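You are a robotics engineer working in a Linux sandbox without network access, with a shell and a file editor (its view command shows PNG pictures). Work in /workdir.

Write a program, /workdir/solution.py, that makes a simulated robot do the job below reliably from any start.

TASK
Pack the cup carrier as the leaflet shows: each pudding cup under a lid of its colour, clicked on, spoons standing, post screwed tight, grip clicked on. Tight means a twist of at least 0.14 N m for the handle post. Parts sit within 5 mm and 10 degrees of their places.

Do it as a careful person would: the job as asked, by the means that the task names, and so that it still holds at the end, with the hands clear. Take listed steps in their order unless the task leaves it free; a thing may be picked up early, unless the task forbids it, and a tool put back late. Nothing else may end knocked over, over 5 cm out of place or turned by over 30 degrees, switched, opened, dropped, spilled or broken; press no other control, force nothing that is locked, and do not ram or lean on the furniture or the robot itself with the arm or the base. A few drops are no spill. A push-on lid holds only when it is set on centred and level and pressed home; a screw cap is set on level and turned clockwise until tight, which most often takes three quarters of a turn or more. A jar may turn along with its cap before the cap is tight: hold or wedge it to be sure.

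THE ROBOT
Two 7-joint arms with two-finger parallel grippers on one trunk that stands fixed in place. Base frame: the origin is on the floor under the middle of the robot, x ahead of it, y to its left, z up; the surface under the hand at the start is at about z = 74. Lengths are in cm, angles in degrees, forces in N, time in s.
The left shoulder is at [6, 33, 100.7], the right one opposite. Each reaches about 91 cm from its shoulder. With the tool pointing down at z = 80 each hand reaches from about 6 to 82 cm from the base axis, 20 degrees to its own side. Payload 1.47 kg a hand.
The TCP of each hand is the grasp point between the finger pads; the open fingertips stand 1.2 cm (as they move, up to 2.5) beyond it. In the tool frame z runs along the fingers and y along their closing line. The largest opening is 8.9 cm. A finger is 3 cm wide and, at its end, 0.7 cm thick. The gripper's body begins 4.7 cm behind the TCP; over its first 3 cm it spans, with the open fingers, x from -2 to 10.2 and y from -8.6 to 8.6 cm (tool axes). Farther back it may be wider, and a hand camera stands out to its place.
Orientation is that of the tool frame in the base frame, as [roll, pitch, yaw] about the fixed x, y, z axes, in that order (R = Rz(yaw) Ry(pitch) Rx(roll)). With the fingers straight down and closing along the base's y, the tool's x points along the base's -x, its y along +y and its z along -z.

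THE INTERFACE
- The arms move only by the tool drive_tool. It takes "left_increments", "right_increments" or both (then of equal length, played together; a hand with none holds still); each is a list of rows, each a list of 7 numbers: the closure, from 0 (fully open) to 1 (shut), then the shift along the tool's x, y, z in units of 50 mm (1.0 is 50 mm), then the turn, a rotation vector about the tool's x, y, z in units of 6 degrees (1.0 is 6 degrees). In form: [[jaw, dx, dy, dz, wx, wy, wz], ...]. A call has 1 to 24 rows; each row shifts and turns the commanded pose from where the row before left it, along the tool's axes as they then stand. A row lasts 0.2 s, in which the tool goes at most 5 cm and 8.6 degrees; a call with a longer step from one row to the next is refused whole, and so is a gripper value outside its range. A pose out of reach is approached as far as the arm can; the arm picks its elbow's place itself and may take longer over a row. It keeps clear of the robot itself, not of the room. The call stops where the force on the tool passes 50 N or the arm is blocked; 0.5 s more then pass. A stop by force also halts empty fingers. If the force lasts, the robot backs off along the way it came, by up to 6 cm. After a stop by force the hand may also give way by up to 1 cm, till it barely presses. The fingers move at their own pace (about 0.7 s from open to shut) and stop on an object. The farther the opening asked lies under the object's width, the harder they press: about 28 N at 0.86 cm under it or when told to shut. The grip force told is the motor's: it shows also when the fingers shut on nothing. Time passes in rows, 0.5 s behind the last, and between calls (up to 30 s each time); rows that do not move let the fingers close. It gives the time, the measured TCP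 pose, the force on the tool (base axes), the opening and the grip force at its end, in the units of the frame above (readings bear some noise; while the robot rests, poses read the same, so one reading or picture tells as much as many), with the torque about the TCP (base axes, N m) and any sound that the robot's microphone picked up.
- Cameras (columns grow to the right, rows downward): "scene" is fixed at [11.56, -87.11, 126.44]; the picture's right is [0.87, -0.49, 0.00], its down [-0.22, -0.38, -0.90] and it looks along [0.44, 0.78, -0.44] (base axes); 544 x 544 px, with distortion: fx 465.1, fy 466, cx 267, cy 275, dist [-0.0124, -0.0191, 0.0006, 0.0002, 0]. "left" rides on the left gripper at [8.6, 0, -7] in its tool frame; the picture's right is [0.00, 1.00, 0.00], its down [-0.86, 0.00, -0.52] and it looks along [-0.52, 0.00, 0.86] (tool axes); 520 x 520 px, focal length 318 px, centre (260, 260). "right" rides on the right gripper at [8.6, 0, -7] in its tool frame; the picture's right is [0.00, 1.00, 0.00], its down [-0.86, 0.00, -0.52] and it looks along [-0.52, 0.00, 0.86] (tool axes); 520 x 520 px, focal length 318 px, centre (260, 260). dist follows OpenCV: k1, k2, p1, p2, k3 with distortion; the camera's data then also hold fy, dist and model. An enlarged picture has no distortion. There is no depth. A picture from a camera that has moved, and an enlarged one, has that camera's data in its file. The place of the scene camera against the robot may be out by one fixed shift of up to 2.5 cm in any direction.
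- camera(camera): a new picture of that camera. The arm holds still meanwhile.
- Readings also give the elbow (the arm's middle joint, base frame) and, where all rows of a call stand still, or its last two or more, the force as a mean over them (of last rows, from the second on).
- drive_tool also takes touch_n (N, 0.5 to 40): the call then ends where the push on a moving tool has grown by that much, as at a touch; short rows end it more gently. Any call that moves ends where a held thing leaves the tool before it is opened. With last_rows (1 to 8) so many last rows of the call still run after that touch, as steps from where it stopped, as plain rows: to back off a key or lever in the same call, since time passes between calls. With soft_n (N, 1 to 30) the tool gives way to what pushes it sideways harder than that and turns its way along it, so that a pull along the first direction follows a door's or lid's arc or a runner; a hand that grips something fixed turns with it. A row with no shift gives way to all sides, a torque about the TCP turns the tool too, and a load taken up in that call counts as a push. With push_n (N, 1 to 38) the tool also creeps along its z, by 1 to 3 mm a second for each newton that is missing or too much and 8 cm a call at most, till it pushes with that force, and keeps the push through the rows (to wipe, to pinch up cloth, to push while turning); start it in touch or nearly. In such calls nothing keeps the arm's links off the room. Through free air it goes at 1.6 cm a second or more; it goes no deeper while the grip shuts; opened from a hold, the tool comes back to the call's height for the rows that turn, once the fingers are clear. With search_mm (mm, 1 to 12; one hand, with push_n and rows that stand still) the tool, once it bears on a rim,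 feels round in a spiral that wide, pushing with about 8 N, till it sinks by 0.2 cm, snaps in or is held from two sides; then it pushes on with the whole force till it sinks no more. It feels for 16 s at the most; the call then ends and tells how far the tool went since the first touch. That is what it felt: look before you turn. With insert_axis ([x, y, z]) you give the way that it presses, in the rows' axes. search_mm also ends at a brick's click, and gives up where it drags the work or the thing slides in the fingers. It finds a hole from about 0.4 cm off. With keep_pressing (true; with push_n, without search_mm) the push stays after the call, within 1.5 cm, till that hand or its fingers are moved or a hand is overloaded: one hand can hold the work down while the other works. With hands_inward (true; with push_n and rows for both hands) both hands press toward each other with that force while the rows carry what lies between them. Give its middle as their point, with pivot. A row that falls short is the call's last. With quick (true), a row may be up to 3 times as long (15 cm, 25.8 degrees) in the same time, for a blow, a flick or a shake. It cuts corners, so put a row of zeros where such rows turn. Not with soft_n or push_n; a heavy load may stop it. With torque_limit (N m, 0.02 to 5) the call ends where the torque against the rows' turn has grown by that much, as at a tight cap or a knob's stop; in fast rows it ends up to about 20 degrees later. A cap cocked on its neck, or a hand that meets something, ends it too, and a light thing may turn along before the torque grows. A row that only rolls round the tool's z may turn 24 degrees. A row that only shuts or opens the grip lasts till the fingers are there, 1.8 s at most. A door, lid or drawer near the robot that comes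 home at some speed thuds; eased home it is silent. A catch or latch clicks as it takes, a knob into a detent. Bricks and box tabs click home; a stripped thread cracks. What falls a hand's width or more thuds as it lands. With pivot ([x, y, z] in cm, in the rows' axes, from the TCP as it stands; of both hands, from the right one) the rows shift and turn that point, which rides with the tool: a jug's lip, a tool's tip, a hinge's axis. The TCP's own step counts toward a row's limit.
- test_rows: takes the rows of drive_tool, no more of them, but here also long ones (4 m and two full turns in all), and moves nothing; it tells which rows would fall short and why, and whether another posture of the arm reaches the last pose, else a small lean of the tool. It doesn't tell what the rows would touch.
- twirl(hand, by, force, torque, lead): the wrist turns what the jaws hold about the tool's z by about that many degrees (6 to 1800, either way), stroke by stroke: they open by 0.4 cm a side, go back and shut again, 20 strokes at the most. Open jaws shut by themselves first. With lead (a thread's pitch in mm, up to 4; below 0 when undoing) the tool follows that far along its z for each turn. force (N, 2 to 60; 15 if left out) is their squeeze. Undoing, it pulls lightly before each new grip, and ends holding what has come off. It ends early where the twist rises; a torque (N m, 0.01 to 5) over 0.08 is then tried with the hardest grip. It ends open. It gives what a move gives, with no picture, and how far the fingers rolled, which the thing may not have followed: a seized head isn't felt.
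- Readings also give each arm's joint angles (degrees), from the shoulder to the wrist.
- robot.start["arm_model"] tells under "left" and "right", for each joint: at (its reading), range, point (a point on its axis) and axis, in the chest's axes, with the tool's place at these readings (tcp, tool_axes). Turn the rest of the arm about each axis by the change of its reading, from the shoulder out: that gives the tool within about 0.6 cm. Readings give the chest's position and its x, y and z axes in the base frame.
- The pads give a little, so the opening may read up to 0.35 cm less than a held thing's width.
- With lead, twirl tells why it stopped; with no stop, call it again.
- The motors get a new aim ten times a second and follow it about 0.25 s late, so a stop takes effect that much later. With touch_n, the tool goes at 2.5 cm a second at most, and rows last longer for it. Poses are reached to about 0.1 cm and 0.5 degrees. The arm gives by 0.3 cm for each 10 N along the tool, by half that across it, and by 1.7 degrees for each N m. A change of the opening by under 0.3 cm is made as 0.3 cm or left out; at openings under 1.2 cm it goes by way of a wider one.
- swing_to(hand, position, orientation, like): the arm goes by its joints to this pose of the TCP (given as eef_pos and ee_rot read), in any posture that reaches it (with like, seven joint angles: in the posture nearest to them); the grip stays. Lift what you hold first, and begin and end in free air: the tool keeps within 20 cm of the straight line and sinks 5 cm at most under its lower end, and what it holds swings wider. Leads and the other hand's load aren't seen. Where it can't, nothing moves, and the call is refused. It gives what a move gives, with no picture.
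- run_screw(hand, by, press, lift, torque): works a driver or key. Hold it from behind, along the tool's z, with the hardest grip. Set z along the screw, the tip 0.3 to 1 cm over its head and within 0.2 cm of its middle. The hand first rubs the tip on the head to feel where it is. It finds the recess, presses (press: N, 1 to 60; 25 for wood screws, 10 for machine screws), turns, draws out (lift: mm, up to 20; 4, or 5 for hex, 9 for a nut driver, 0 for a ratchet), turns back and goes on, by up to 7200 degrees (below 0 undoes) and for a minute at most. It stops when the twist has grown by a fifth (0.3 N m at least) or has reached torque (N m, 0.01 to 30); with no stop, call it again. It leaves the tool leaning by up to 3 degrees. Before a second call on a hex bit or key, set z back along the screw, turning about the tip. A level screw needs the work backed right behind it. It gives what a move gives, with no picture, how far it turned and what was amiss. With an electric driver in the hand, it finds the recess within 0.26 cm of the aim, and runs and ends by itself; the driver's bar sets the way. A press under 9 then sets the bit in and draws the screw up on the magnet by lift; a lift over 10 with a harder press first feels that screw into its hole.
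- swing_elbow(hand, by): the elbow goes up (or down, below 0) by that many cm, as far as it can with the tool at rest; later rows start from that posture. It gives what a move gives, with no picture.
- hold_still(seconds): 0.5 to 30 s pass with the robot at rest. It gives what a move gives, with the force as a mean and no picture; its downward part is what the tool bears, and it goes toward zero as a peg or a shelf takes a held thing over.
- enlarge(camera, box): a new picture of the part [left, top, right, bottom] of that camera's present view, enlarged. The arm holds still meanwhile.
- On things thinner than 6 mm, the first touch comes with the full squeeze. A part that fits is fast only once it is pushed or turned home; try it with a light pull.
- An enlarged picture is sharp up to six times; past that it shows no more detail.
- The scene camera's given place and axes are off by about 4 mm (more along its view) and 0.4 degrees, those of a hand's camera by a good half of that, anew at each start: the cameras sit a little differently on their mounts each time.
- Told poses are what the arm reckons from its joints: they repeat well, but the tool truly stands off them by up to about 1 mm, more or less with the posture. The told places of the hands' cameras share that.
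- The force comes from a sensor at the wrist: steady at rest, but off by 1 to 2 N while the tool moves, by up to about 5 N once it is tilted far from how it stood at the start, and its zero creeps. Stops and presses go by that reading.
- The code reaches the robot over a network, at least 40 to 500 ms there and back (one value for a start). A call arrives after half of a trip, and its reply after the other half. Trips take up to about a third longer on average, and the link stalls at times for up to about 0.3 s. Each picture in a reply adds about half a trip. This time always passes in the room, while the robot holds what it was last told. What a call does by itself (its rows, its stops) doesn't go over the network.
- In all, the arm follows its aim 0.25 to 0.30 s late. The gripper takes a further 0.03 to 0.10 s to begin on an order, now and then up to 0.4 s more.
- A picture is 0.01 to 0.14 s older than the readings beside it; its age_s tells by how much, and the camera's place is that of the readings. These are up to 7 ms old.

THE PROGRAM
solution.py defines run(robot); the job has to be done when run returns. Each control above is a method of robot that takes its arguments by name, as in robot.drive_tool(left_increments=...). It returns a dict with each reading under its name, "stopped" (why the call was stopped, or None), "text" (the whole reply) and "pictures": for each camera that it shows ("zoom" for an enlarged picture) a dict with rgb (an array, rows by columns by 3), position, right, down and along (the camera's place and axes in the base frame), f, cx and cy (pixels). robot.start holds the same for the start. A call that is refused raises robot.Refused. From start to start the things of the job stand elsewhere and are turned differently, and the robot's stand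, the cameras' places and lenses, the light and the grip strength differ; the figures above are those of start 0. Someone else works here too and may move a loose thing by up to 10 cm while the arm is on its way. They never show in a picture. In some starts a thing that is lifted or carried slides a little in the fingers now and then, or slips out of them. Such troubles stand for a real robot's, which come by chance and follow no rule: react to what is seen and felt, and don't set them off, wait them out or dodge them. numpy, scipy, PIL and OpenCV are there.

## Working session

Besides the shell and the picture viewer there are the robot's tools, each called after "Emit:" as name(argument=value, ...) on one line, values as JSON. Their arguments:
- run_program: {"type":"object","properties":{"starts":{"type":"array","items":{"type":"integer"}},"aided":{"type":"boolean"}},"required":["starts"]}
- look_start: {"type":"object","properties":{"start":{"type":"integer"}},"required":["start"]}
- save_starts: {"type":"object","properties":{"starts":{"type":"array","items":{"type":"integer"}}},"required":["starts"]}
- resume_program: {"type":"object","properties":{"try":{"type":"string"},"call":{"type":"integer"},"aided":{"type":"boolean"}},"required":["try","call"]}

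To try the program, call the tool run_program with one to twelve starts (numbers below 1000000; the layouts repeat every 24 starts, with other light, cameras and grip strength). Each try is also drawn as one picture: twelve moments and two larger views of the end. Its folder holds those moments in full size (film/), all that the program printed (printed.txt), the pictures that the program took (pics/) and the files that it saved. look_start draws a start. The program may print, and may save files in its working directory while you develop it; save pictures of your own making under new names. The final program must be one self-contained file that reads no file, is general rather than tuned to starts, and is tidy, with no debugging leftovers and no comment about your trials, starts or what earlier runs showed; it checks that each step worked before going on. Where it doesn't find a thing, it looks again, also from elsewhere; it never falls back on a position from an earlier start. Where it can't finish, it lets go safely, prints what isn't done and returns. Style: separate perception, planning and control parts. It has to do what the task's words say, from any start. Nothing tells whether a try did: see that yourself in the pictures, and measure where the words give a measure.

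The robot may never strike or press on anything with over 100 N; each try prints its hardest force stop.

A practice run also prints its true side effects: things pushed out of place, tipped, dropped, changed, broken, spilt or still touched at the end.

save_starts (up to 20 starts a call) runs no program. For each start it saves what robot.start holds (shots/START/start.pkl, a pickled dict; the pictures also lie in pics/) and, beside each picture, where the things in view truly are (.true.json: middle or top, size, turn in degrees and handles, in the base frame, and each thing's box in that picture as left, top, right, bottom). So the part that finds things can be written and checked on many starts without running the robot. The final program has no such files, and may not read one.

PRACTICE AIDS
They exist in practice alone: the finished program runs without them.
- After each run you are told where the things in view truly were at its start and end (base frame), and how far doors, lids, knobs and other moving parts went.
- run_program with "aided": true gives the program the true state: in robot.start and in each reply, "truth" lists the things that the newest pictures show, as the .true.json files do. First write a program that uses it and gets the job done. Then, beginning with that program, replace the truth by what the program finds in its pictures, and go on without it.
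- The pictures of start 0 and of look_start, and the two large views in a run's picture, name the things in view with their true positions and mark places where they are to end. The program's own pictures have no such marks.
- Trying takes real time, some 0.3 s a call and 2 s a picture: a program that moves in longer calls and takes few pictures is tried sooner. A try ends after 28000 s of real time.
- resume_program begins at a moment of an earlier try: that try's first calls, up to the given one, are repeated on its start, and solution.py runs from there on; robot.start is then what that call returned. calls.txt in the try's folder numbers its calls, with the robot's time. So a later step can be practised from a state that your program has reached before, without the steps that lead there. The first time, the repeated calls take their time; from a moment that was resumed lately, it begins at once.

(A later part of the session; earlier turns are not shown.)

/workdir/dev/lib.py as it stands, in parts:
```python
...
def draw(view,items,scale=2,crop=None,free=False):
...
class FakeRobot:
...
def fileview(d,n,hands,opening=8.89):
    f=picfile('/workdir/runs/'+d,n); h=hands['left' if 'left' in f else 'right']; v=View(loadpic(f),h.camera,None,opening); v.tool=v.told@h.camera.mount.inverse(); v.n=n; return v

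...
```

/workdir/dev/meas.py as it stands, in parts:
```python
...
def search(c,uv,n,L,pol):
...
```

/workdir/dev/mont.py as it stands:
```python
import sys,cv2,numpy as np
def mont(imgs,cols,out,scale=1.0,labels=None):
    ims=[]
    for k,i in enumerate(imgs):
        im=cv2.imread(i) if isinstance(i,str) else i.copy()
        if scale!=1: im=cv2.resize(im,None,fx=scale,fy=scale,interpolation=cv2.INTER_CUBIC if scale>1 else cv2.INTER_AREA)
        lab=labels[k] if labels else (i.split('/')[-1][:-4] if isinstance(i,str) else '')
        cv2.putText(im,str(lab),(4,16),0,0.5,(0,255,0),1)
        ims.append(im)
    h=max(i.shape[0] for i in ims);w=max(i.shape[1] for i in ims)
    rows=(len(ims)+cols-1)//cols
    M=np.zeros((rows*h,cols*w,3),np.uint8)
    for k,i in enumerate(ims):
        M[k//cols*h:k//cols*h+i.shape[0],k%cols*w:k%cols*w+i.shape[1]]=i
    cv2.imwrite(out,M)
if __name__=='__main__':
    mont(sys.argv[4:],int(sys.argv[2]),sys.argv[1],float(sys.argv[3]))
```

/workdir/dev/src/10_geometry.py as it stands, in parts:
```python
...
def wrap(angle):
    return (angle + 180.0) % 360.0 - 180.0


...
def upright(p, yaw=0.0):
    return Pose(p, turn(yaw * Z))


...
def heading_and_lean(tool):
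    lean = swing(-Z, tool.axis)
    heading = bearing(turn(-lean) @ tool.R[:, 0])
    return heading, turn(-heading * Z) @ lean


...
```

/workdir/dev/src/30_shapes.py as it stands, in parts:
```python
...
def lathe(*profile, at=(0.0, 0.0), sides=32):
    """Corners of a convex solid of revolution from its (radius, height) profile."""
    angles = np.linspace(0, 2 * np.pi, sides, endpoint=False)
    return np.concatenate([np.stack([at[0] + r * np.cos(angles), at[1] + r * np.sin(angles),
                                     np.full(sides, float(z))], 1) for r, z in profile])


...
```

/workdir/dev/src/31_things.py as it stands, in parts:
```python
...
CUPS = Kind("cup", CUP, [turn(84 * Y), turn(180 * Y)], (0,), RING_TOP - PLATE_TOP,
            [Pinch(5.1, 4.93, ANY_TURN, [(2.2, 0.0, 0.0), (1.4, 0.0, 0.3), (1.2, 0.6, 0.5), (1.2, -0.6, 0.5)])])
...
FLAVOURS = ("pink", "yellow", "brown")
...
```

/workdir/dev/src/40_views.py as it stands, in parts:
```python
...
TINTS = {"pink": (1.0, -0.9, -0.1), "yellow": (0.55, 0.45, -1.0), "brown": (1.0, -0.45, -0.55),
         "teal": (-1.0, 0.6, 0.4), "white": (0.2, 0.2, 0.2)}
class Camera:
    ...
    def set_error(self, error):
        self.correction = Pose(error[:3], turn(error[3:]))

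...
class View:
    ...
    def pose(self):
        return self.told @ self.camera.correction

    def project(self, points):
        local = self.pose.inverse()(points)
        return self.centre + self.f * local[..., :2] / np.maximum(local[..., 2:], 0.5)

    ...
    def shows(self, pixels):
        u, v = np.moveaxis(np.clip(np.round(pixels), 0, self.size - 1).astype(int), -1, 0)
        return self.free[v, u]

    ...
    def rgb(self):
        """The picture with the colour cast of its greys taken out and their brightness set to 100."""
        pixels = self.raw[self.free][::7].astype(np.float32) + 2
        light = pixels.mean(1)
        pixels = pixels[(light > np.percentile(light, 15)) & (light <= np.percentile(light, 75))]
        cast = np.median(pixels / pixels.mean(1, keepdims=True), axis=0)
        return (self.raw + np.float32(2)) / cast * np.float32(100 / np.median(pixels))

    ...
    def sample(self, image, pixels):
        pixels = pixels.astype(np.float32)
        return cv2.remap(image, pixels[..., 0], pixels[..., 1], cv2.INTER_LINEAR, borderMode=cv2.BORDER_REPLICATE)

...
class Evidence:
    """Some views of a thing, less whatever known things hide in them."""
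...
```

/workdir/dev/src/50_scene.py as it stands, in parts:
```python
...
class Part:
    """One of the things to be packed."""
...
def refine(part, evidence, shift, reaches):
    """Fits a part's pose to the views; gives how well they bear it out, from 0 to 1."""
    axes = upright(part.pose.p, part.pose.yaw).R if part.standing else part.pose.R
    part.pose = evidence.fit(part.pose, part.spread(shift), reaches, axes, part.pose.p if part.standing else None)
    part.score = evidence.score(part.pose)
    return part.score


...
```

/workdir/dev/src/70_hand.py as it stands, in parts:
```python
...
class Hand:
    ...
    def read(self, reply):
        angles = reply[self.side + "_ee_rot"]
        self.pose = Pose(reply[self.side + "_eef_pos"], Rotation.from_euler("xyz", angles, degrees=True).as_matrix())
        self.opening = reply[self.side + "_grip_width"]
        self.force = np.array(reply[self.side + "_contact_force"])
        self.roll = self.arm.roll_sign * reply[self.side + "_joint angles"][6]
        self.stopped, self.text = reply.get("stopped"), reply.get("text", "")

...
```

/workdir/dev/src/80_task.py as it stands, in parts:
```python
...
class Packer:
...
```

```bash
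cd /workdir/runs; for k in 4 6 7 8; do awk -v k=$k '/PLAN/{p=$0} /feel short/{f=$1} /left the tool/{s=$0} /slipped/{split(p,a," "); print k,"slip call",$1,"(pick feel",f")",substr(p,10,75), substr(s,10,22); s=""}' 015_start$k/log.txt; done | sed 's/  */ /g'; grep -E "^ *(468|300|117|211) " 015_start7/calls.txt 015_start8/calls.txt | head -0
cd ../dev; cat > old15.py <<'E'
from lib import *
import re
def run15(k):
    d='015_start%d'%k; H={h.side:h for h in Packer(FakeRobot(k)).hands}
    l=[x for x in open('/workdir/runs/%s/log.txt'%d) if 'calibrated' in x][0]; n=np.array(re.findall(r'-?\d+\.\d*',l),float)
    H['right'].camera.set_error(n[4:10]); H['left'].camera.set_error(n[10:16])
    return H,(lambda i,o=8.89:fileview(d,i,H,o)),upright(n[:3],n[3])
E
cat > a4.py <<'E'
from old15 import *
ims=[]
for k in (0,3,4,11):
    H,V,C=run15(k); L=open('/workdir/runs/015_start%d/log.txt'%k).read().split('\n'); c=0
    for a,b in zip(L,L[1:]):
        m=re.search(r'^ *(\d+) +track brown cup\[(.*?)\] t0 y(-?\d+)',a); e=re.search(r'label y(-?\d+).*yawerr (-?\d+)',b)
        if m and e and abs(int(e[2]))>25 and c<3:
            c+=1; v=V(int(m[1])); P=np.array(m[2].split(),float); p=upright(P-2.51*Z,int(e[1])-int(e[2]))
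            A,Hh=np.meshgrid(np.radians(np.arange(0,360,1.2)),np.arange(5,0,-5/60)); R=1.99+.46*Hh/4.85
            u=v.sample(v.raw[:,:,::-1].copy(),v.project(p(np.stack([R*np.cos(A),R*np.sin(A),Hh],2))))
            ims.append(np.vstack([cv2.resize(draw(v,[],2,(P,90)),(300,300)),u]))
mont(ims,6,'m.png')
E
python3 a4.py
```

```text
4 slip call 246 (pick feel 243) brown cup[61.3 20.1 78.1] t0 y14 s0.99 left w5.1/6.8 c0.0 h-15 l-12 -> bro ! stopped in row 5 (le
4 slip call 590 (pick feel 586) spoon[69.9 11. 81.2] t0 y-0 s0.97 left w0.8/3.2 c0.0 h-90 l0 -> spoon at ! heard: thud | stoppe
6 slip call 1192 (pick feel 1188) spoon[74.9 16.1 81.2] t0 y-90 s0.98 left w0.8/3.2 c0.0 h0 l-6 -> stop [75. ! stopped in row 1 (le
7 slip call 179 (pick feel 176) yellow cup[59.6 21.1 78.1] t0 y-46 s0.94 right w5.1/6.8 c0.0 h30 l-12 -> y ! stopped in row 7 (ri
7 slip call 468 (pick feel 465) spoon[70.1 19. 81.1] t0 y0 s0.94 left w2.2/3.9 c0.6 h0 l-24 -> spoon at [ 
8 slip call 117 (pick feel 114) yellow cup[51.9 -8.5 78.1] t0 y-76 s0.99 right w5.1/6.8 c0.0 h-0 l0 -> yel ! stopped in row 5 (ri
8 slip call 211 (pick feel 209) pink cup[70.1 27. 78.1] t0 y-178 s0.98 left w5.1/6.8 c0.5 h15 l-6 -> stop ! stopped in row 3 (le
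8 slip call 300 (pick feel 297) yellow lid[ 78.3 -34.3 76.4] t0 y0 s0.89 right w5.5/7.2 c1.1 h60 l-6 -> y ! stopped in row 15 (r
```

View /workdir/dev/m.png

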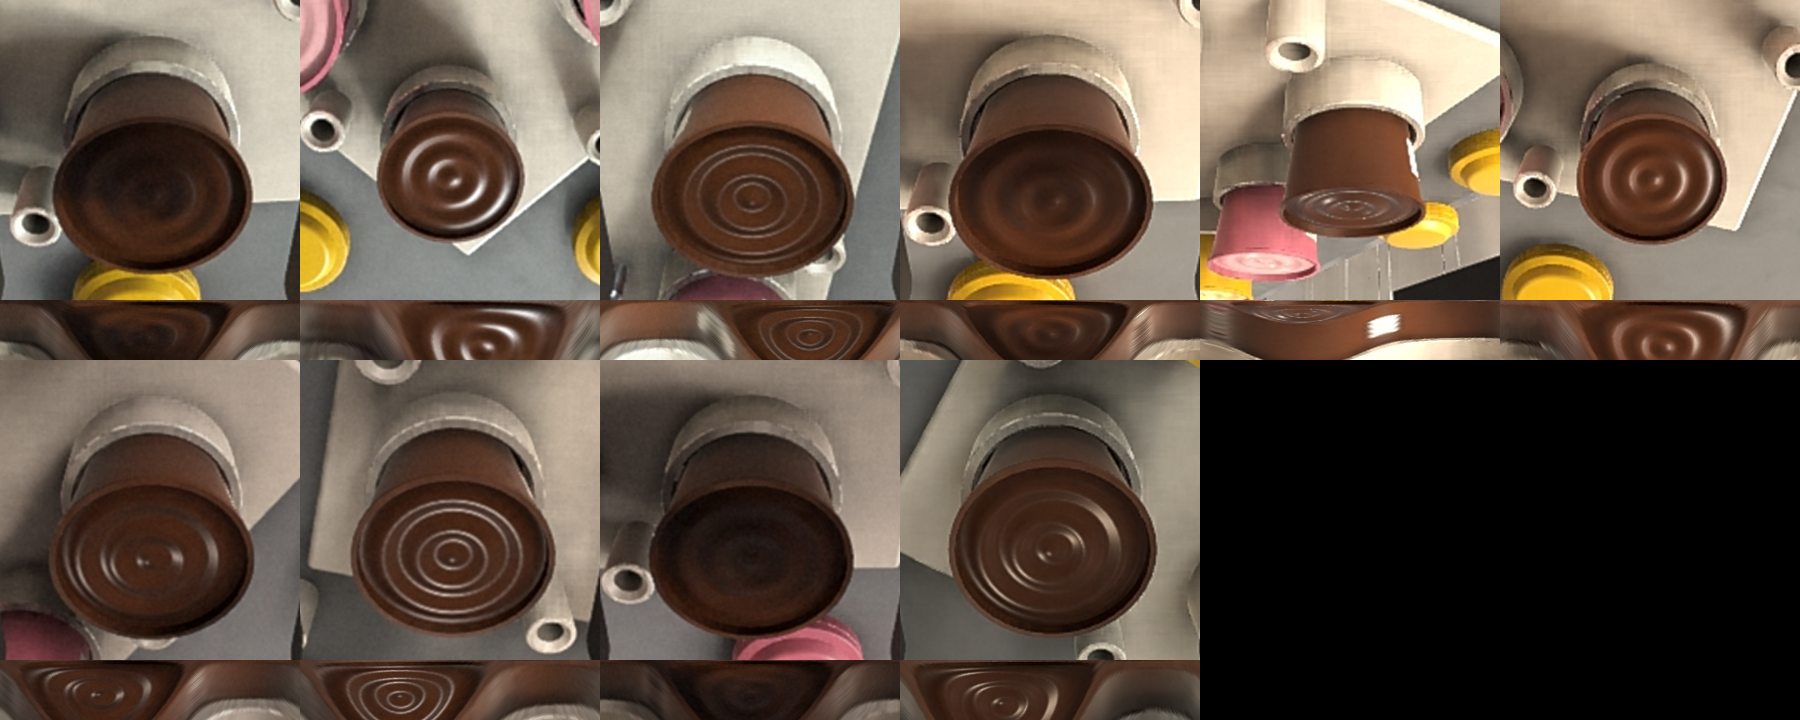

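```bash
cd /workdir/dev; cat > a4.py <<'E'
from old15 import *
D=[]
for k in range(12):
    if k==5: continue
    H,V,C=run15(k); L=open('/workdir/runs/015_start%d/log.txt'%k).read().split('\n')
    for a,b in zip(L,L[1:]):
        m=re.search(r'^ *(\d+) +track (\w+) cup\[(.*?)\] t0 y(-?\d+)',a); e=re.search(r'label y(-?\d+).*yawerr (-?\d+)',b)
        if m and e:
            v=V(int(m[1])); P=np.array(m[3].split(),float); c=Part(CUPS,m[2],upright(P-2.51*Z,int(e[1])-int(e[2])),True); refine(c,Evidence(c.model,[v]),.1,(4,2))
            wall=c.pose(lathe((2.24, 2.55), (2.28, 2.95), (2.32, 3.35), sides=180)); out=np.tile(lathe((1.0, -0.1), sides=180)@c.pose.R.T,(3,1)); s=v.pose.p-wall; d=np.linalg.norm(s,axis=1); f=(s*out).sum(1)/d
            px=v.project(wall); ok=v.shows(px)&(f>.12); rgb=v.sample(v.rgb,px[None])[0]; t=rgb@np.float32(TINTS[m[2]])/rgb.mean(1)
            D+=[(FLAVOURS.index(m[2]),k,int(m[1]),abs(wrap(np.tile(np.arange(180)*2,3)[i]-180)),f[i],t[i],rgb[i].mean(),rgb[i].min(),i//180) for i in np.flatnonzero(ok)]
D=np.array(D); np.save('lab.npy',D); np.set_printoptions(precision=2)
for c in range(3):
    for name,sel in (('label',D[:,3]<54),('wall',D[:,3]>70)):
        d=D[(D[:,0]==c)&sel]; pale=d[d[:,5]<.3]
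        print(FLAVOURS[c],name,len(d),'pale share %.2f'%(len(pale)/len(d)),'light of pale',np.percentile(pale[:,6],[2,10,25,50,75,90,98]).round() if len(pale) else '','facing',np.percentile(pale[:,4],[10,50,90]) if len(pale) else '')
    d=D[(D[:,0]==c)&(D[:,4]>.3)]; print('  edge',[(a,round(np.mean(d[(d[:,3]==a),5]<.3),2).item()) for a in range(54,72,2)])
E
python3 a4.py
```

```text
pink label 2832 pale share 0.94 light of pale [ 61.  83. 100. 122. 148. 170. 196.] facing [0.15 0.22 0.65]
pink wall 3945 pale share 0.02 light of pale [ 58.  62.  85. 108. 126. 136. 240.] facing [0.13 0.18 0.43]
  edge [(54, 0.81), (56, 0.83), (58, 0.87), (60, 0.88), (62, 0.7), (64, 0.02), (66, 0.0), (68, 0.0), (70, 0.0)]
yellow label 3230 pale share 0.87 light of pale [ 57.  73.  87. 106. 130. 162. 193.] facing [0.15 0.25 0.76]
yellow wall 4833 pale share 0.00 light of pale [ 73.  77.  81.  87.  93.  98. 103.] facing [0.12 0.13 0.19]
  edge [(54, 0.75), (56, 0.75), (58, 0.76), (60, 0.75), (62, 0.59), (64, 0.03), (66, 0.0), (68, 0.0), (70, 0.0)]
brown label 3694 pale share 0.95 light of pale [ 45.  64.  84. 102. 130. 162. 198.] facing [0.15 0.25 0.78]
brown wall 7921 pale share 0.44 light of pale [33. 41. 47. 54. 62. 70. 84.] facing [0.14 0.2  0.34]
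  edge [(54, 0.92), (56, 0.92), (58, 0.94), (60, 0.96), (62, 0.89), (64, 0.26), (66, 0.09), (68, 0.08), (70, 0.04)]
```

```bash
cd /workdir/dev; grep -h "LOST" ../runs/015_start{0,1,6,7,9}/log.txt | tr '\n' ' '; cat > a4.py <<'E'
from old15 import *
ims=[]
for k,n in ((4,460),(4,480),(8,354),(11,156),(0,491),(1,429),(9,329),(7,470)):
    H,V,C=run15(k); cams=[int(l.split()[0]) for l in open('/workdir/runs/015_start%d/calls.txt'%k) if l.split()[-1]=='camera']; n=min(cams,key=lambda c:abs(c-n)); print(k,n,end='; ')
    ims.append(cv2.resize(V(n).raw[:,:,::-1],(400,400),interpolation=cv2.INTER_AREA))
mont(ims,4,'m.png')
E
python3 a4.py
```

```text
 492   carrier LOST  430   carrier LOST 4 460; 4 480; 8 354; 11 156; 0 492; 1 430; 9 329; 7 470; 
```

View /workdir/dev/m.png

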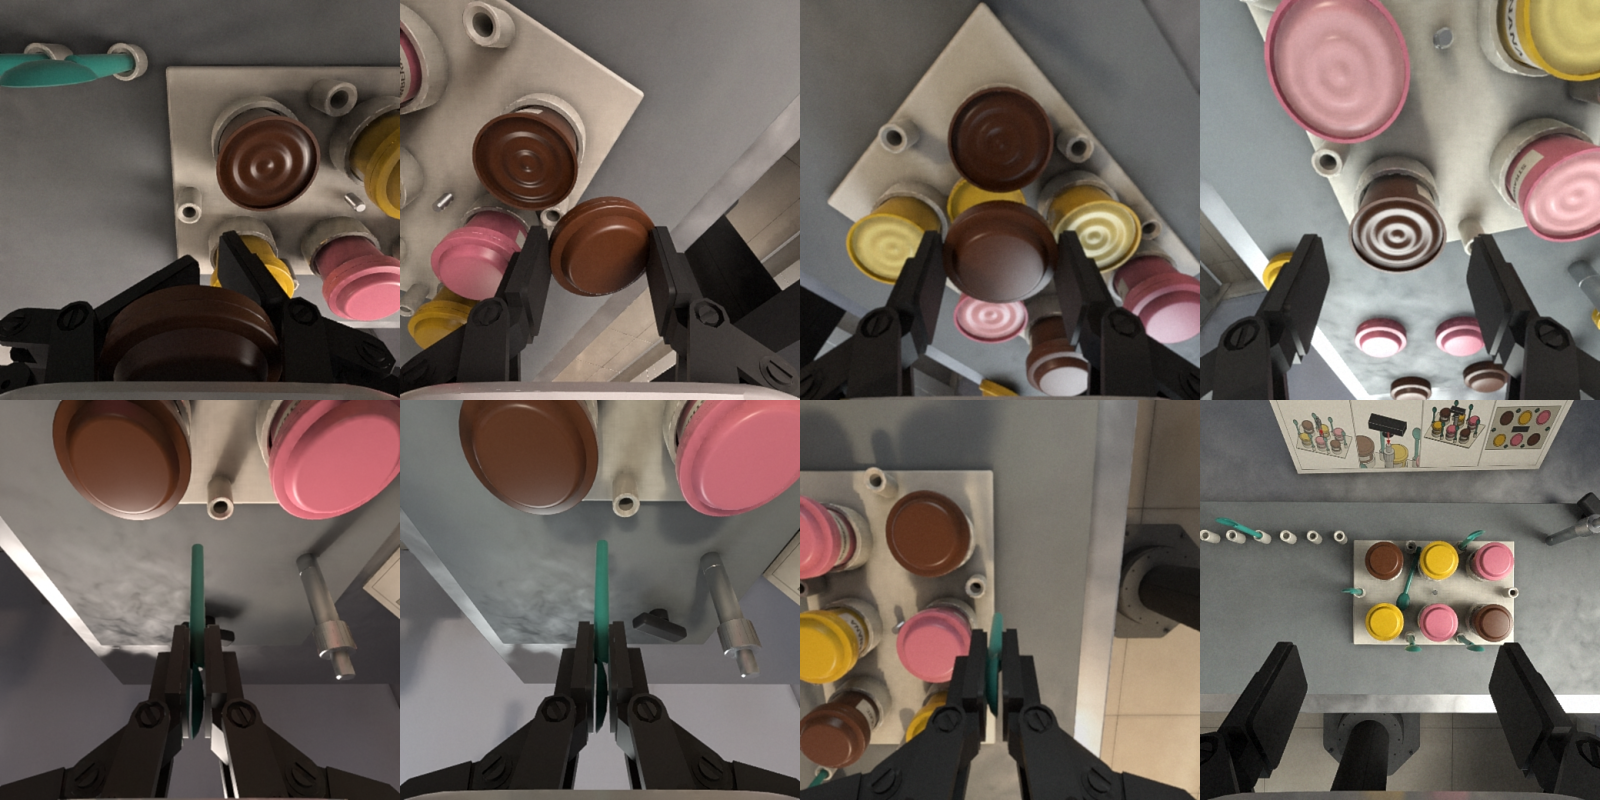

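```bash
cd /workdir/dev; awk '$1>=449 && $1<=460' ../runs/015_start4/log.txt | cut -c1-160; awk '$1>=452 && $1<=460' ../runs/015_start4/calls.txt | tr '\n' ';'; grep -h "^ *5[0-9] .*SURVEY\|^ *6[0-9] .*SURVEY" ../runs/015_start{4,7}/log.txt | cut -c1-300; grep -E "SURVEY" ../runs/015_start{4,7}/log.txt | tail -n +5 | awk 'NR==3||NR==4||NR==16' | cut -c1-220; cat > a4.py <<'E'
from old15 import *
H,V,C=run15(4); v=V(454); print(v.tool.p, heading_and_lean(v.tool))
mont([v.raw[:,:,::-1], V(460).raw[:,:,::-1]],2,'m.png')
E
python3 a4.py
```

```text
 452   track yellow lid[56.5 -5.1 81.6] t0 y-120 s0.97 moved [-0.02 -0.03 -0.  ]   [err [-0.08 -0.09 -0.  ] tilt 0 yawerr 128]
 452   finish True off [ 0.02 -0.04 -0.02]
 452 PLAN brown lid[ 60.9 -43.7  76.4] t0 y-0 s1.00 right w5.5/7.2 c0.0 h-0 l0 -> brown lid at [4.5, 8.0] h0 l0 0s clock 852
 454   track brown lid[ 60.9 -43.7  76.4] t0 y-0 s0.99 moved [ 0.01  0.03 -0.  ]   [err [-0.04 -0.01 -0.01] tilt 0 yawerr 91]
 456   feel short -0.03 lateral [0.04 0.  ] F [-0.1 -0.2 -0.1]
 460   load shift [-0.09  0.04 -0.  ] rot [ 0. -0.  0.] s0.12 n82  [no truth]
 460   carrier [ 60.91 -12.98  75.61] y-0.2 s0.82 n109
 460   track brown cup[65.4 -4.9 78.9] t0 y-3 s1.00 moved [-0.05  0.06 -0.  ]   [err [-0.09 -0.04  0.01] tilt 0 yawerr -1]
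452 853.1 s camera;453 857.1 s drive_tool;454 857.3 s camera;455 858.3 s drive_tool;456 859.9 s drive_tool;457 861.6 s drive_tool;458 862.7 s drive_tool;459 866.5 s drive_tool;460 866.7 s camera;  60 SURVEY [6, 6, 6, 1, 1] seated 0 10s grip[ 73.9 -44.4  77.1] t0 y132 s0.84; pink cup[80.8 20.9 76.3] t83 y175 s0.89 LYING; brown lid[ 73.1 -58.7  76. ] t33 y-74 s0.99 LYING
../runs/015_start4/log.txt: 648 SURVEY [6, 6, 6, 1, 1] seated 12 1s grip[ 65.3 -55.9  75.3] t88 y-105 s0.60 LYING; spoon[68.6 12.8 76.2] t88 y-174 s0.97 LYING
../runs/015_start4/log.txt: 753 SURVEY [6, 6, 6, 1, 1] seated 17 2s grip[ 65.3 -55.9  75.3] t88 y-105 s0.60 LYING; spoon[68.6 12.8 76.2] t88 y-174 s0.97 LYING
[ 60.74 -43.72  80.07] (0.14606733945435618, array([0.11, 0.22, 0.  ]))
```

View /workdir/dev/m.png

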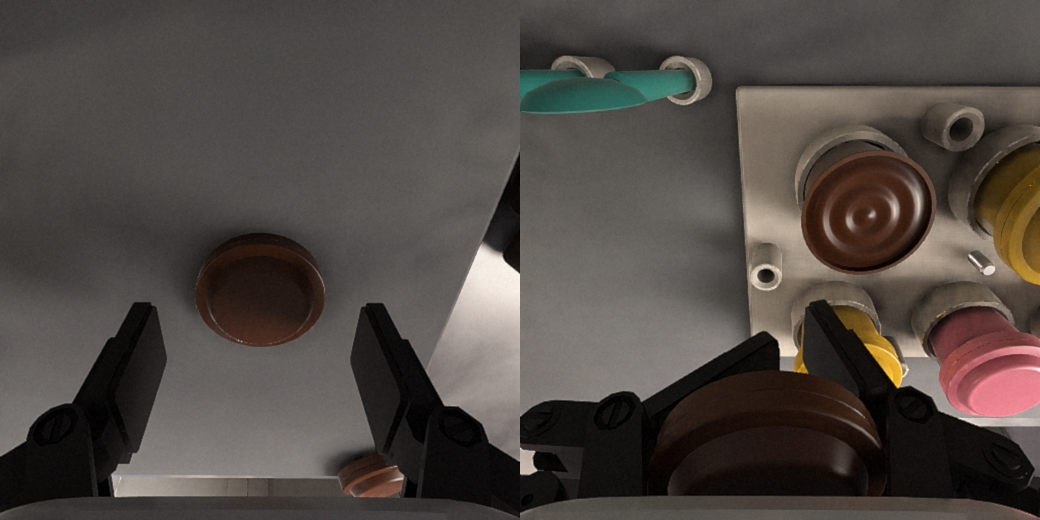

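```bash
cd /workdir/dev; wc -l src/*; cat build.sh; cat src/00_head.py src/10_geometry.py src/20_robot_model.py
```

```text
   13 src/00_head.py
  114 src/10_geometry.py
  109 src/20_robot_model.py
   53 src/30_shapes.py
   49 src/31_things.py
  281 src/40_views.py
   94 src/41_models.py
  455 src/50_scene.py
  126 src/60_space.py
  215 src/61_moves.py
  115 src/70_hand.py
  373 src/80_task.py
 1997 total
#!/bin/bash
# build.sh [final]
cd /workdir; python3 - "$1" <<'P'
import glob,sys
s='\n\n\n'.join(open(f).read().strip('\n') for f in sorted(glob.glob('dev/src/*.py')))+'\n'
if sys.argv[1]!='final': s+=open('dev/debug.py').read()
open('solution.py','w').write(s); compile(s,'solution.py','exec')
P
"""Packs the cup carrier as its leaflet shows: cups, lids, spoons, handle post, grip."""

import itertools
import math
from collections import namedtuple
from functools import cached_property, lru_cache

import cv2
import numpy as np
from scipy.ndimage import gaussian_filter, gaussian_filter1d, maximum_filter
from scipy.optimize import least_squares
from scipy.spatial import ConvexHull, cKDTree
from scipy.spatial.transform import Rotation
# ======================================================================================
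# Geometry (centimetres and degrees, in the robot's base frame unless said otherwise)
# ======================================================================================

X, Y, Z = np.eye(3)
POINTING_DOWN = np.diag([1.0, -1.0, -1.0])  # fingers down, hand camera on the far side


def unit(v):
    return v / max(math.sqrt(v @ v), 1e-9)


def flat(v):
    return np.array([v[0], v[1], 0.0])


def wrap(angle):
    return (angle + 180.0) % 360.0 - 180.0


def bearing(v):
    return math.degrees(math.atan2(v[1], v[0]))


def toward(angle):
    return np.array([math.cos(math.radians(angle)), math.sin(math.radians(angle)), 0.0])


def cross(a, b):
    return np.array([a[1] * b[2] - a[2] * b[1], a[2] * b[0] - a[0] * b[2], a[0] * b[1] - a[1] * b[0]])


def angle_between(a, b):
    return math.degrees(math.acos(min(1.0, max(-1.0, unit(a) @ unit(b)))))


def turn(vector):
    """Rotation matrix of a rotation vector."""
    return cv2.Rodrigues(np.radians(np.asarray(vector, float)))[0]


def turn_of(matrix):
    """Rotation vector of a rotation matrix."""
    return Rotation.from_matrix(matrix).as_rotvec(degrees=True)


def swing(a, b):
    """Rotation vector of the shortest turn from direction a to direction b."""
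    axis = cross(a, b)
    if np.linalg.norm(axis) < 1e-9:
        axis = cross(a, X if abs(a[0]) < 0.9 else Y)
    return unit(axis) * angle_between(a, b)


class Pose:
    """A rigid transform; calling it maps points."""

    def __init__(self, p=(0.0, 0.0, 0.0), R=None):
        self.p = np.array(p, float)
        self.R = np.eye(3) if R is None else R

    def __matmul__(self, other):
        return Pose(self(other.p), self.R @ other.R)

    def __call__(self, points):
        return np.asarray(points, float) @ self.R.T + self.p

    def inverse(self):
        return Pose(-self.R.T @ self.p, self.R.T)

    def moved(self, shift):
        return Pose(self.p + shift, self.R)

    def turned(self, vector, pivot=None):
        pivot, R = self.p if pivot is None else pivot, turn(vector)
        return Pose(pivot + R @ (self.p - pivot), R @ self.R)

    def apart(self, other):
        """The distance and the angle between two poses."""
        cosine = (np.sum(self.R * other.R) - 1) / 2
        return np.linalg.norm(self.p - other.p), math.degrees(math.acos(min(1.0, max(-1.0, cosine))))

    @property
    def axis(self):
        return self.R[:, 2]

    @property
    def tilt(self):
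        return angle_between(self.axis, Z)

    @property
    def yaw(self):
        return bearing(turn(swing(self.axis, Z)) @ self.R[:, 0])


def upright(p, yaw=0.0):
    return Pose(p, turn(yaw * Z))


def tool_pose(p, heading, lean=(0.0, 0.0, 0.0)):
    """Tool pose from its heading (the side its camera is on) and its lean off the vertical."""
    return Pose(p, turn(heading * Z) @ turn(lean) @ POINTING_DOWN)


def heading_and_lean(tool):
    lean = swing(-Z, tool.axis)
    heading = bearing(turn(-lean) @ tool.R[:, 0])
    return heading, turn(-heading * Z) @ lean


def box_distance(points, low, high):
    """Signed distance of each point to the nearest of some axis-aligned boxes."""
    over = np.abs(points[:, None] - (low + high) / 2) - (high - low) / 2
    return (np.linalg.norm(np.maximum(over, 0), axis=2) + np.minimum(over.max(2), 0)).min(1)
# ======================================================================================
# Model of the robot
# ======================================================================================

MAX_OPENING = 8.89
WRIST_ROLL_LIMIT = 155.0
LEAST_SLACK = 0.8  # of the arm's full stretch


def fingertip(opening):
    """How far the fingertips stand beyond the TCP; the fingers swing on a linkage."""
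    return math.sqrt(5.5 ** 2 - (opening / 2 - 0.9) ** 2) - 2.98


@lru_cache(maxsize=None)
def hand_boxes(opening):
    """The hand as (low, high) corners of boxes in the tool frame; the first four are the finger ends."""
    half, tip = opening / 2, fingertip(opening)
    boxes = []
    for width, thick, back, front in ((1.5, 0.75, 1.3, 0.0), (1.5, 1.2, 3.2, 1.3), (1.7, 2.4, 4.8, 3.2),
                                      (1.7, 4.2, 9.0, 4.8)):
        boxes.append(((-width, half, tip - back), (width, half + thick, tip - front)))
        boxes.append(((-width, -half - thick, tip - back), (width, -half, tip - front)))
    boxes += [((-2.6, -5.4, -9.0), (2.6, 5.4, -4.7)), ((-3.9, -5.4, -14.0), (3.9, 5.4, -9.0)),
              ((-5.0, -5.0, -30.0), (5.0, 5.0, -14.0)), ((-5.8, -2.0, -12.0), (-2.5, 2.0, -6.6)),
              ((3.0, -2.2, -13.0), (11.2, 2.2, -5.9))]
    boxes = np.array(boxes)
    return boxes[:, 0], boxes[:, 1]


def box_corners(low, high):
    picks = np.array(list(itertools.product((0, 1), repeat=3)))
    return low[:, None] + picks * (high - low)[:, None]


Posture = namedtuple("Posture", "slack roll bend elbow wrist")


class Arm:
    """Reach of one arm with its elbow up."""

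    def __init__(self, side, start):
        model = start["arm_model"][side]
        points, axes = np.array(model["point"]), np.array(model["axis"])
        tcp, tool_z = np.array(model["tcp"]), np.array(model["tool_axes"])[2]
        self.sign = 1 if side == "left" else -1
        self.shoulder = points[1] + np.array(start["chest position"])
        self.upper = np.linalg.norm(points[3] - points[1])
        self.fore = np.linalg.norm(points[4] - points[3])
        self.crank = math.radians(min(angle_between(s * axes[4], points[4] - points[3]) for s in (1, -1)))
        self.length = (tcp - points[5]) @ tool_z
        self.offset = np.linalg.norm(tcp - points[5] - self.length * tool_z)
        self.roll_sign = -np.sign(axes[6] @ tool_z)

    def azimuth(self, tool):
        return bearing(tool.p - self.length * tool.axis - self.shoulder)

    def posture(self, tool):
        """Spare reach, roll and bend of the wrist, and the places of elbow and wrist for a tool pose."""
        z = tool.axis
        flange = tool.p - self.length * z
        outward = across = unit(cross(z, cross(Z, flange - self.shoulder)))
        for _ in range(4):
            wrist = flange - self.offset * across
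            span = wrist - self.shoulder
            distance, ahead = np.linalg.norm(span), unit(flat(span))
            cosine = (self.fore ** 2 + distance ** 2 - self.upper ** 2) / (2 * self.fore * distance)
            slope = math.asin(span[2] / distance) - math.acos(min(1.0, max(-1.0, cosine)))
            forearm = ahead * math.cos(slope - self.crank) + Z * math.sin(slope - self.crank)
            aside = forearm - z * (forearm @ z)
            sign = 1.0 if aside @ outward >= 0 else -1.0
            across = unit(sign * aside + 0.15 * outward)
        roll = math.degrees(math.atan2(-cross(across, tool.R[:, 0]) @ z, across @ tool.R[:, 0]))
        elbow = wrist - self.fore * (ahead * math.cos(slope) + Z * math.sin(slope))
        return Posture(self.upper + self.fore - distance, roll, sign * angle_between(forearm, z), elbow, wrist)

    def strain(self, tool):
        """How awkward a tool pose is for the arm; infinite if it is out of reach."""
        slack, roll, bend, _, wrist = self.posture(tool)
        if not (LEAST_SLACK - 0.1 <= slack <= 40 and abs(roll) <= WRIST_ROLL_LIMIT and -60 < bend < 140
                and math.hypot(*wrist[:2]) > 26 and tool.p[1] * self.sign > -28):
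            return math.inf
        return 0.25 * max(0.0, 3 - slack) + 0.6 * (roll / WRIST_ROLL_LIMIT) ** 4 + 0.03 * max(0.0, 25 - abs(bend))

    def pulled_in(self, tool):
        """The tool pose, drawn toward the shoulder as far as it takes to be within reach."""
        for _ in range(4):
            short = LEAST_SLACK - self.posture(tool).slack
            if short <= 0.02:
                break
            tool = tool.moved(-1.1 * short * toward(self.azimuth(tool)))
        return tool

    def unwound_heading(self, tool, roll=None):
        """The tool's heading, with as many full turns as the wrist's roll stands for."""
        roll = self.posture(tool).roll if roll is None else roll
        near = self.azimuth(tool) + roll
        return near + wrap(heading_and_lean(tool)[0] - near)

    def sweep(self, a, b, step=1.5, roll=None):
        """Poses on the straight way from a to b; the wrist rolls the way round that its joint allows."""
        heading_a, heading_b = self.unwound_heading(a, roll), self.unwound_heading(b)
        if a.apart(b)[1] < 20:
            heading_b = heading_a + wrap(heading_b - heading_a)
        lean_a, lean_b = heading_and_lean(a)[1], heading_and_lean(b)[1]
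        turning = abs(heading_b - heading_a) + np.linalg.norm(lean_b - lean_a)
        count = max(1, math.ceil(max(np.linalg.norm(b.p - a.p) / step, turning / 4.0)))
        return [tool_pose(a.p + t * (b.p - a.p), heading_a + t * (heading_b - heading_a),
                          lean_a + t * (lean_b - lean_a)) for t in np.arange(1, count + 1) / count]
```

```bash
cd /workdir/dev; cat src/30_shapes.py src/31_things.py
```

```text
# ======================================================================================
# Models of the things (origin in the middle of the foot, z up, the front toward -x)
# ======================================================================================


def lathe(*profile, at=(0.0, 0.0), sides=32):
    """Corners of a convex solid of revolution from its (radius, height) profile."""
    angles = np.linspace(0, 2 * np.pi, sides, endpoint=False)
    return np.concatenate([np.stack([at[0] + r * np.cos(angles), at[1] + r * np.sin(angles),
                                     np.full(sides, float(z))], 1) for r, z in profile])


def block(low, high, rounding=0.0):
    """Corners of a box, with rounded edges if asked."""
    corners = box_corners(np.array([low]) + rounding, np.array([high]) - rounding)[0]
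    if not rounding:
        return corners
    arc = [unit(np.array(v, float)) for v in itertools.product((0, 1, 2), repeat=3) if max(v) == 2]
    sides = np.sign(corners - corners.mean(0))
    return (corners[:, None] + rounding * sides[:, None] * np.array(arc)).reshape(-1, 3)


def bowl(half_width, half_height, middle, lip, back):
    """Corners of a spoon's bowl, hollow toward -x."""
    rings = lathe(*[(math.cos(a), math.sin(a)) for a in np.linspace(0, 1.4, 5)], sides=24)
    return np.stack([lip + (back - lip) * rings[:, 2], half_width * rings[:, 0],
                     middle + half_height * rings[:, 1]], 1)


class Shape:
    """A thing as a stack of convex solids, the lowest first."""

    def __init__(self, *solids):
        self.solids = solids
        self.corners = np.concatenate(solids)
        self.height = self.corners[:, 2].max()
        self.middle = np.array([0.0, 0.0, self.height / 2])
        self.radius = np.linalg.norm(self.corners - self.middle, axis=1).max()

    @cached_property
    def surface(self):
        """Points all over the surface, about half a centimetre apart (more on large things)."""
        points, spacing = [], max(0.45, self.radius / 25)
        for solid in self.solids:
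            for a, b, c in solid[ConvexHull(solid).simplices]:
                count = math.ceil(max(map(np.linalg.norm, (a - b, b - c, c - a))) / spacing)
                u, v = np.array([(i, j) for i in range(count + 1) for j in range(count + 1 - i)]).T / count
                points.append(a + u[:, None] * (b - a) + v[:, None] * (c - a))
        points = np.concatenate([self.corners] + points)
        return points[np.unique(np.round(points / spacing), axis=0, return_index=True)[1]]

    def lowest(self, pose):
        return pose(self.corners)[:, 2].min()


BOARD_THICKNESS = 1.6
PLATE_TOP, RING_TOP, SOCKET_TOP, STUD_TOP = 0.8, 2.8, 3.2, 2.4
PLATE_HALF = np.array([8.77, 13.47])
RINGS = [(x, y) for x in (4.5, -4.5) for y in (8.0, 0.0, -8.0)]
SOCKETS = [(7.29, -4.0), (0.0, -12.2), (-7.29, -4.0), (7.29, 4.0), (-7.29, 4.0), (0.0, 12.2)]
CARRIER = Shape(block((*-PLATE_HALF, 0), (*PLATE_HALF, PLATE_TOP)),
                *[lathe((2.7, PLATE_TOP), (2.7, RING_TOP), at=at) for at in RINGS],
                *[lathe((0.85, PLATE_TOP), (0.85, SOCKET_TOP), at=at, sides=12) for at in SOCKETS],
                lathe((0.3, PLATE_TOP), (0.3, STUD_TOP), sides=8))
CUP = Shape(lathe((1.99, 0), (2.45, 4.85)), lathe((2.56, 4.85), (2.56, 5.02)))
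LID = Shape(lathe((2.77, 0), (2.77, 1.08)), lathe((2.3, 1.08), (2.02, 1.58)))
SPOON = Shape(lathe((0.4, 0), (0.4, 8.1), sides=12), bowl(1.1, 1.6, 9.5, -0.15, 0.3))
POST = Shape(lathe((0.9, 0), (0.9, 7.7)), lathe((1.29, 7.7), (1.29, 9.65)), lathe((0.6, 9.65), (0.6, 11.62)))
GRIP = Shape(lathe((1.22, 0), (1.22, 1.4)), block((-1.25, -3.8, 1.4), (1.25, 3.8, 3.03), 0.45))
HOLDER = Shape(lathe((0.85, 0), (0.85, 2.4), sides=12))  # where a spoon or the post stands at first
LEAFLET = Shape(block((0.0, -21.0, 0.0), (0.5, 21.0, 29.7)))
LEAFLET_LEAN, LEAFLET_FOOT = 29.5, 0.5
LEAFLET_DISCS = [(0.0, y, z) for z in (7.9, 4.85) for y in (-12.4, -15.1, -17.8)]  # in the order of RINGS

LABEL_HALF_WIDTH = 62.0  # degrees round a cup

# How the fingers may take a part: across which width, at which height and from which sides, and the
# bites: how far that point lies behind the fingertips and off the pads' middle, and what that costs.
Pinch = namedtuple("Pinch", "width height sides bites")
ANY_TURN = tuple(range(0, 360, 15))
LOW_BITES = [(depth, offset, 2.5 * (0.7 - depth) + 0.4 * abs(offset))
             for depth in (0.7, 0.55, 0.4) for offset in (0.0, 0.8, -0.8)]
TIP_BITES = [(0.22, 0.0, 1.5), (0.1, 1.1, 2.0), (0.1, -1.1, 2.0)]

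# A kind of part: its shape, how it may rest besides standing, the turns that leave it the same,
# how deep it enters its seat, and its pinches.
Kind = namedtuple("Kind", "name shape rests turns entry pinches")
CUPS = Kind("cup", CUP, [turn(84 * Y), turn(180 * Y)], (0,), RING_TOP - PLATE_TOP,
            [Pinch(5.1, 4.93, ANY_TURN, [(2.2, 0.0, 0.0), (1.4, 0.0, 0.3), (1.2, 0.6, 0.5), (1.2, -0.6, 0.5)])])
LIDS = Kind("lid", LID, [turn(22 * Y), turn(180 * Y)], ANY_TURN, 0.6, [Pinch(5.55, 0.9, ANY_TURN, LOW_BITES)])
SPOONS = Kind("spoon", SPOON, [turn(90 * Y), turn(90 * Y) @ turn(180 * Z)], (0,), SOCKET_TOP - PLATE_TOP,
              [Pinch(0.8, 7.7, (90, 270), [(0.7, 0.0, 0.0)]), Pinch(2.2, 9.5, (0, 180), [(0.9, 0.0, 0.6)]),
               Pinch(0.8, 6.0, (0, 180), TIP_BITES)])
POSTS = Kind("post", POST, [turn(87 * Y)], ANY_TURN, STUD_TOP - PLATE_TOP,
             [Pinch(2.55, 8.7, ANY_TURN, [(1.7, 0.0, 0.0), (1.0, 0.0, 0.3), (0.7, 0.8, 0.6), (0.7, -0.8, 0.6)])])
GRIPS = Kind("grip", GRIP, [turn(90 * Y), turn(180 * Y)], (0, 180), 1.5,
             [Pinch(2.5, 2.2, (90, 270), [(1.0, 0.0, 0.0), (0.7, 0.0, 0.3)]),
              Pinch(7.6, 2.2, (0, 180), [(1.0, 0.0, 0.8), (0.7, 0.0, 1.0), (0.6, 0.8, 1.2), (0.6, -0.8, 1.2)])])
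STEPS = (CUPS, LIDS, SPOONS, POSTS, GRIPS)
FLAVOURS = ("pink", "yellow", "brown")
KINDS_OF_COLOUR = {**{colour: (CUPS, LIDS) for colour in FLAVOURS}, "teal": (SPOONS,)}
LID_ON_CUP, GRIP_ON_POST = 4.42, 10.11  # heights of their feet once they are clicked on
```

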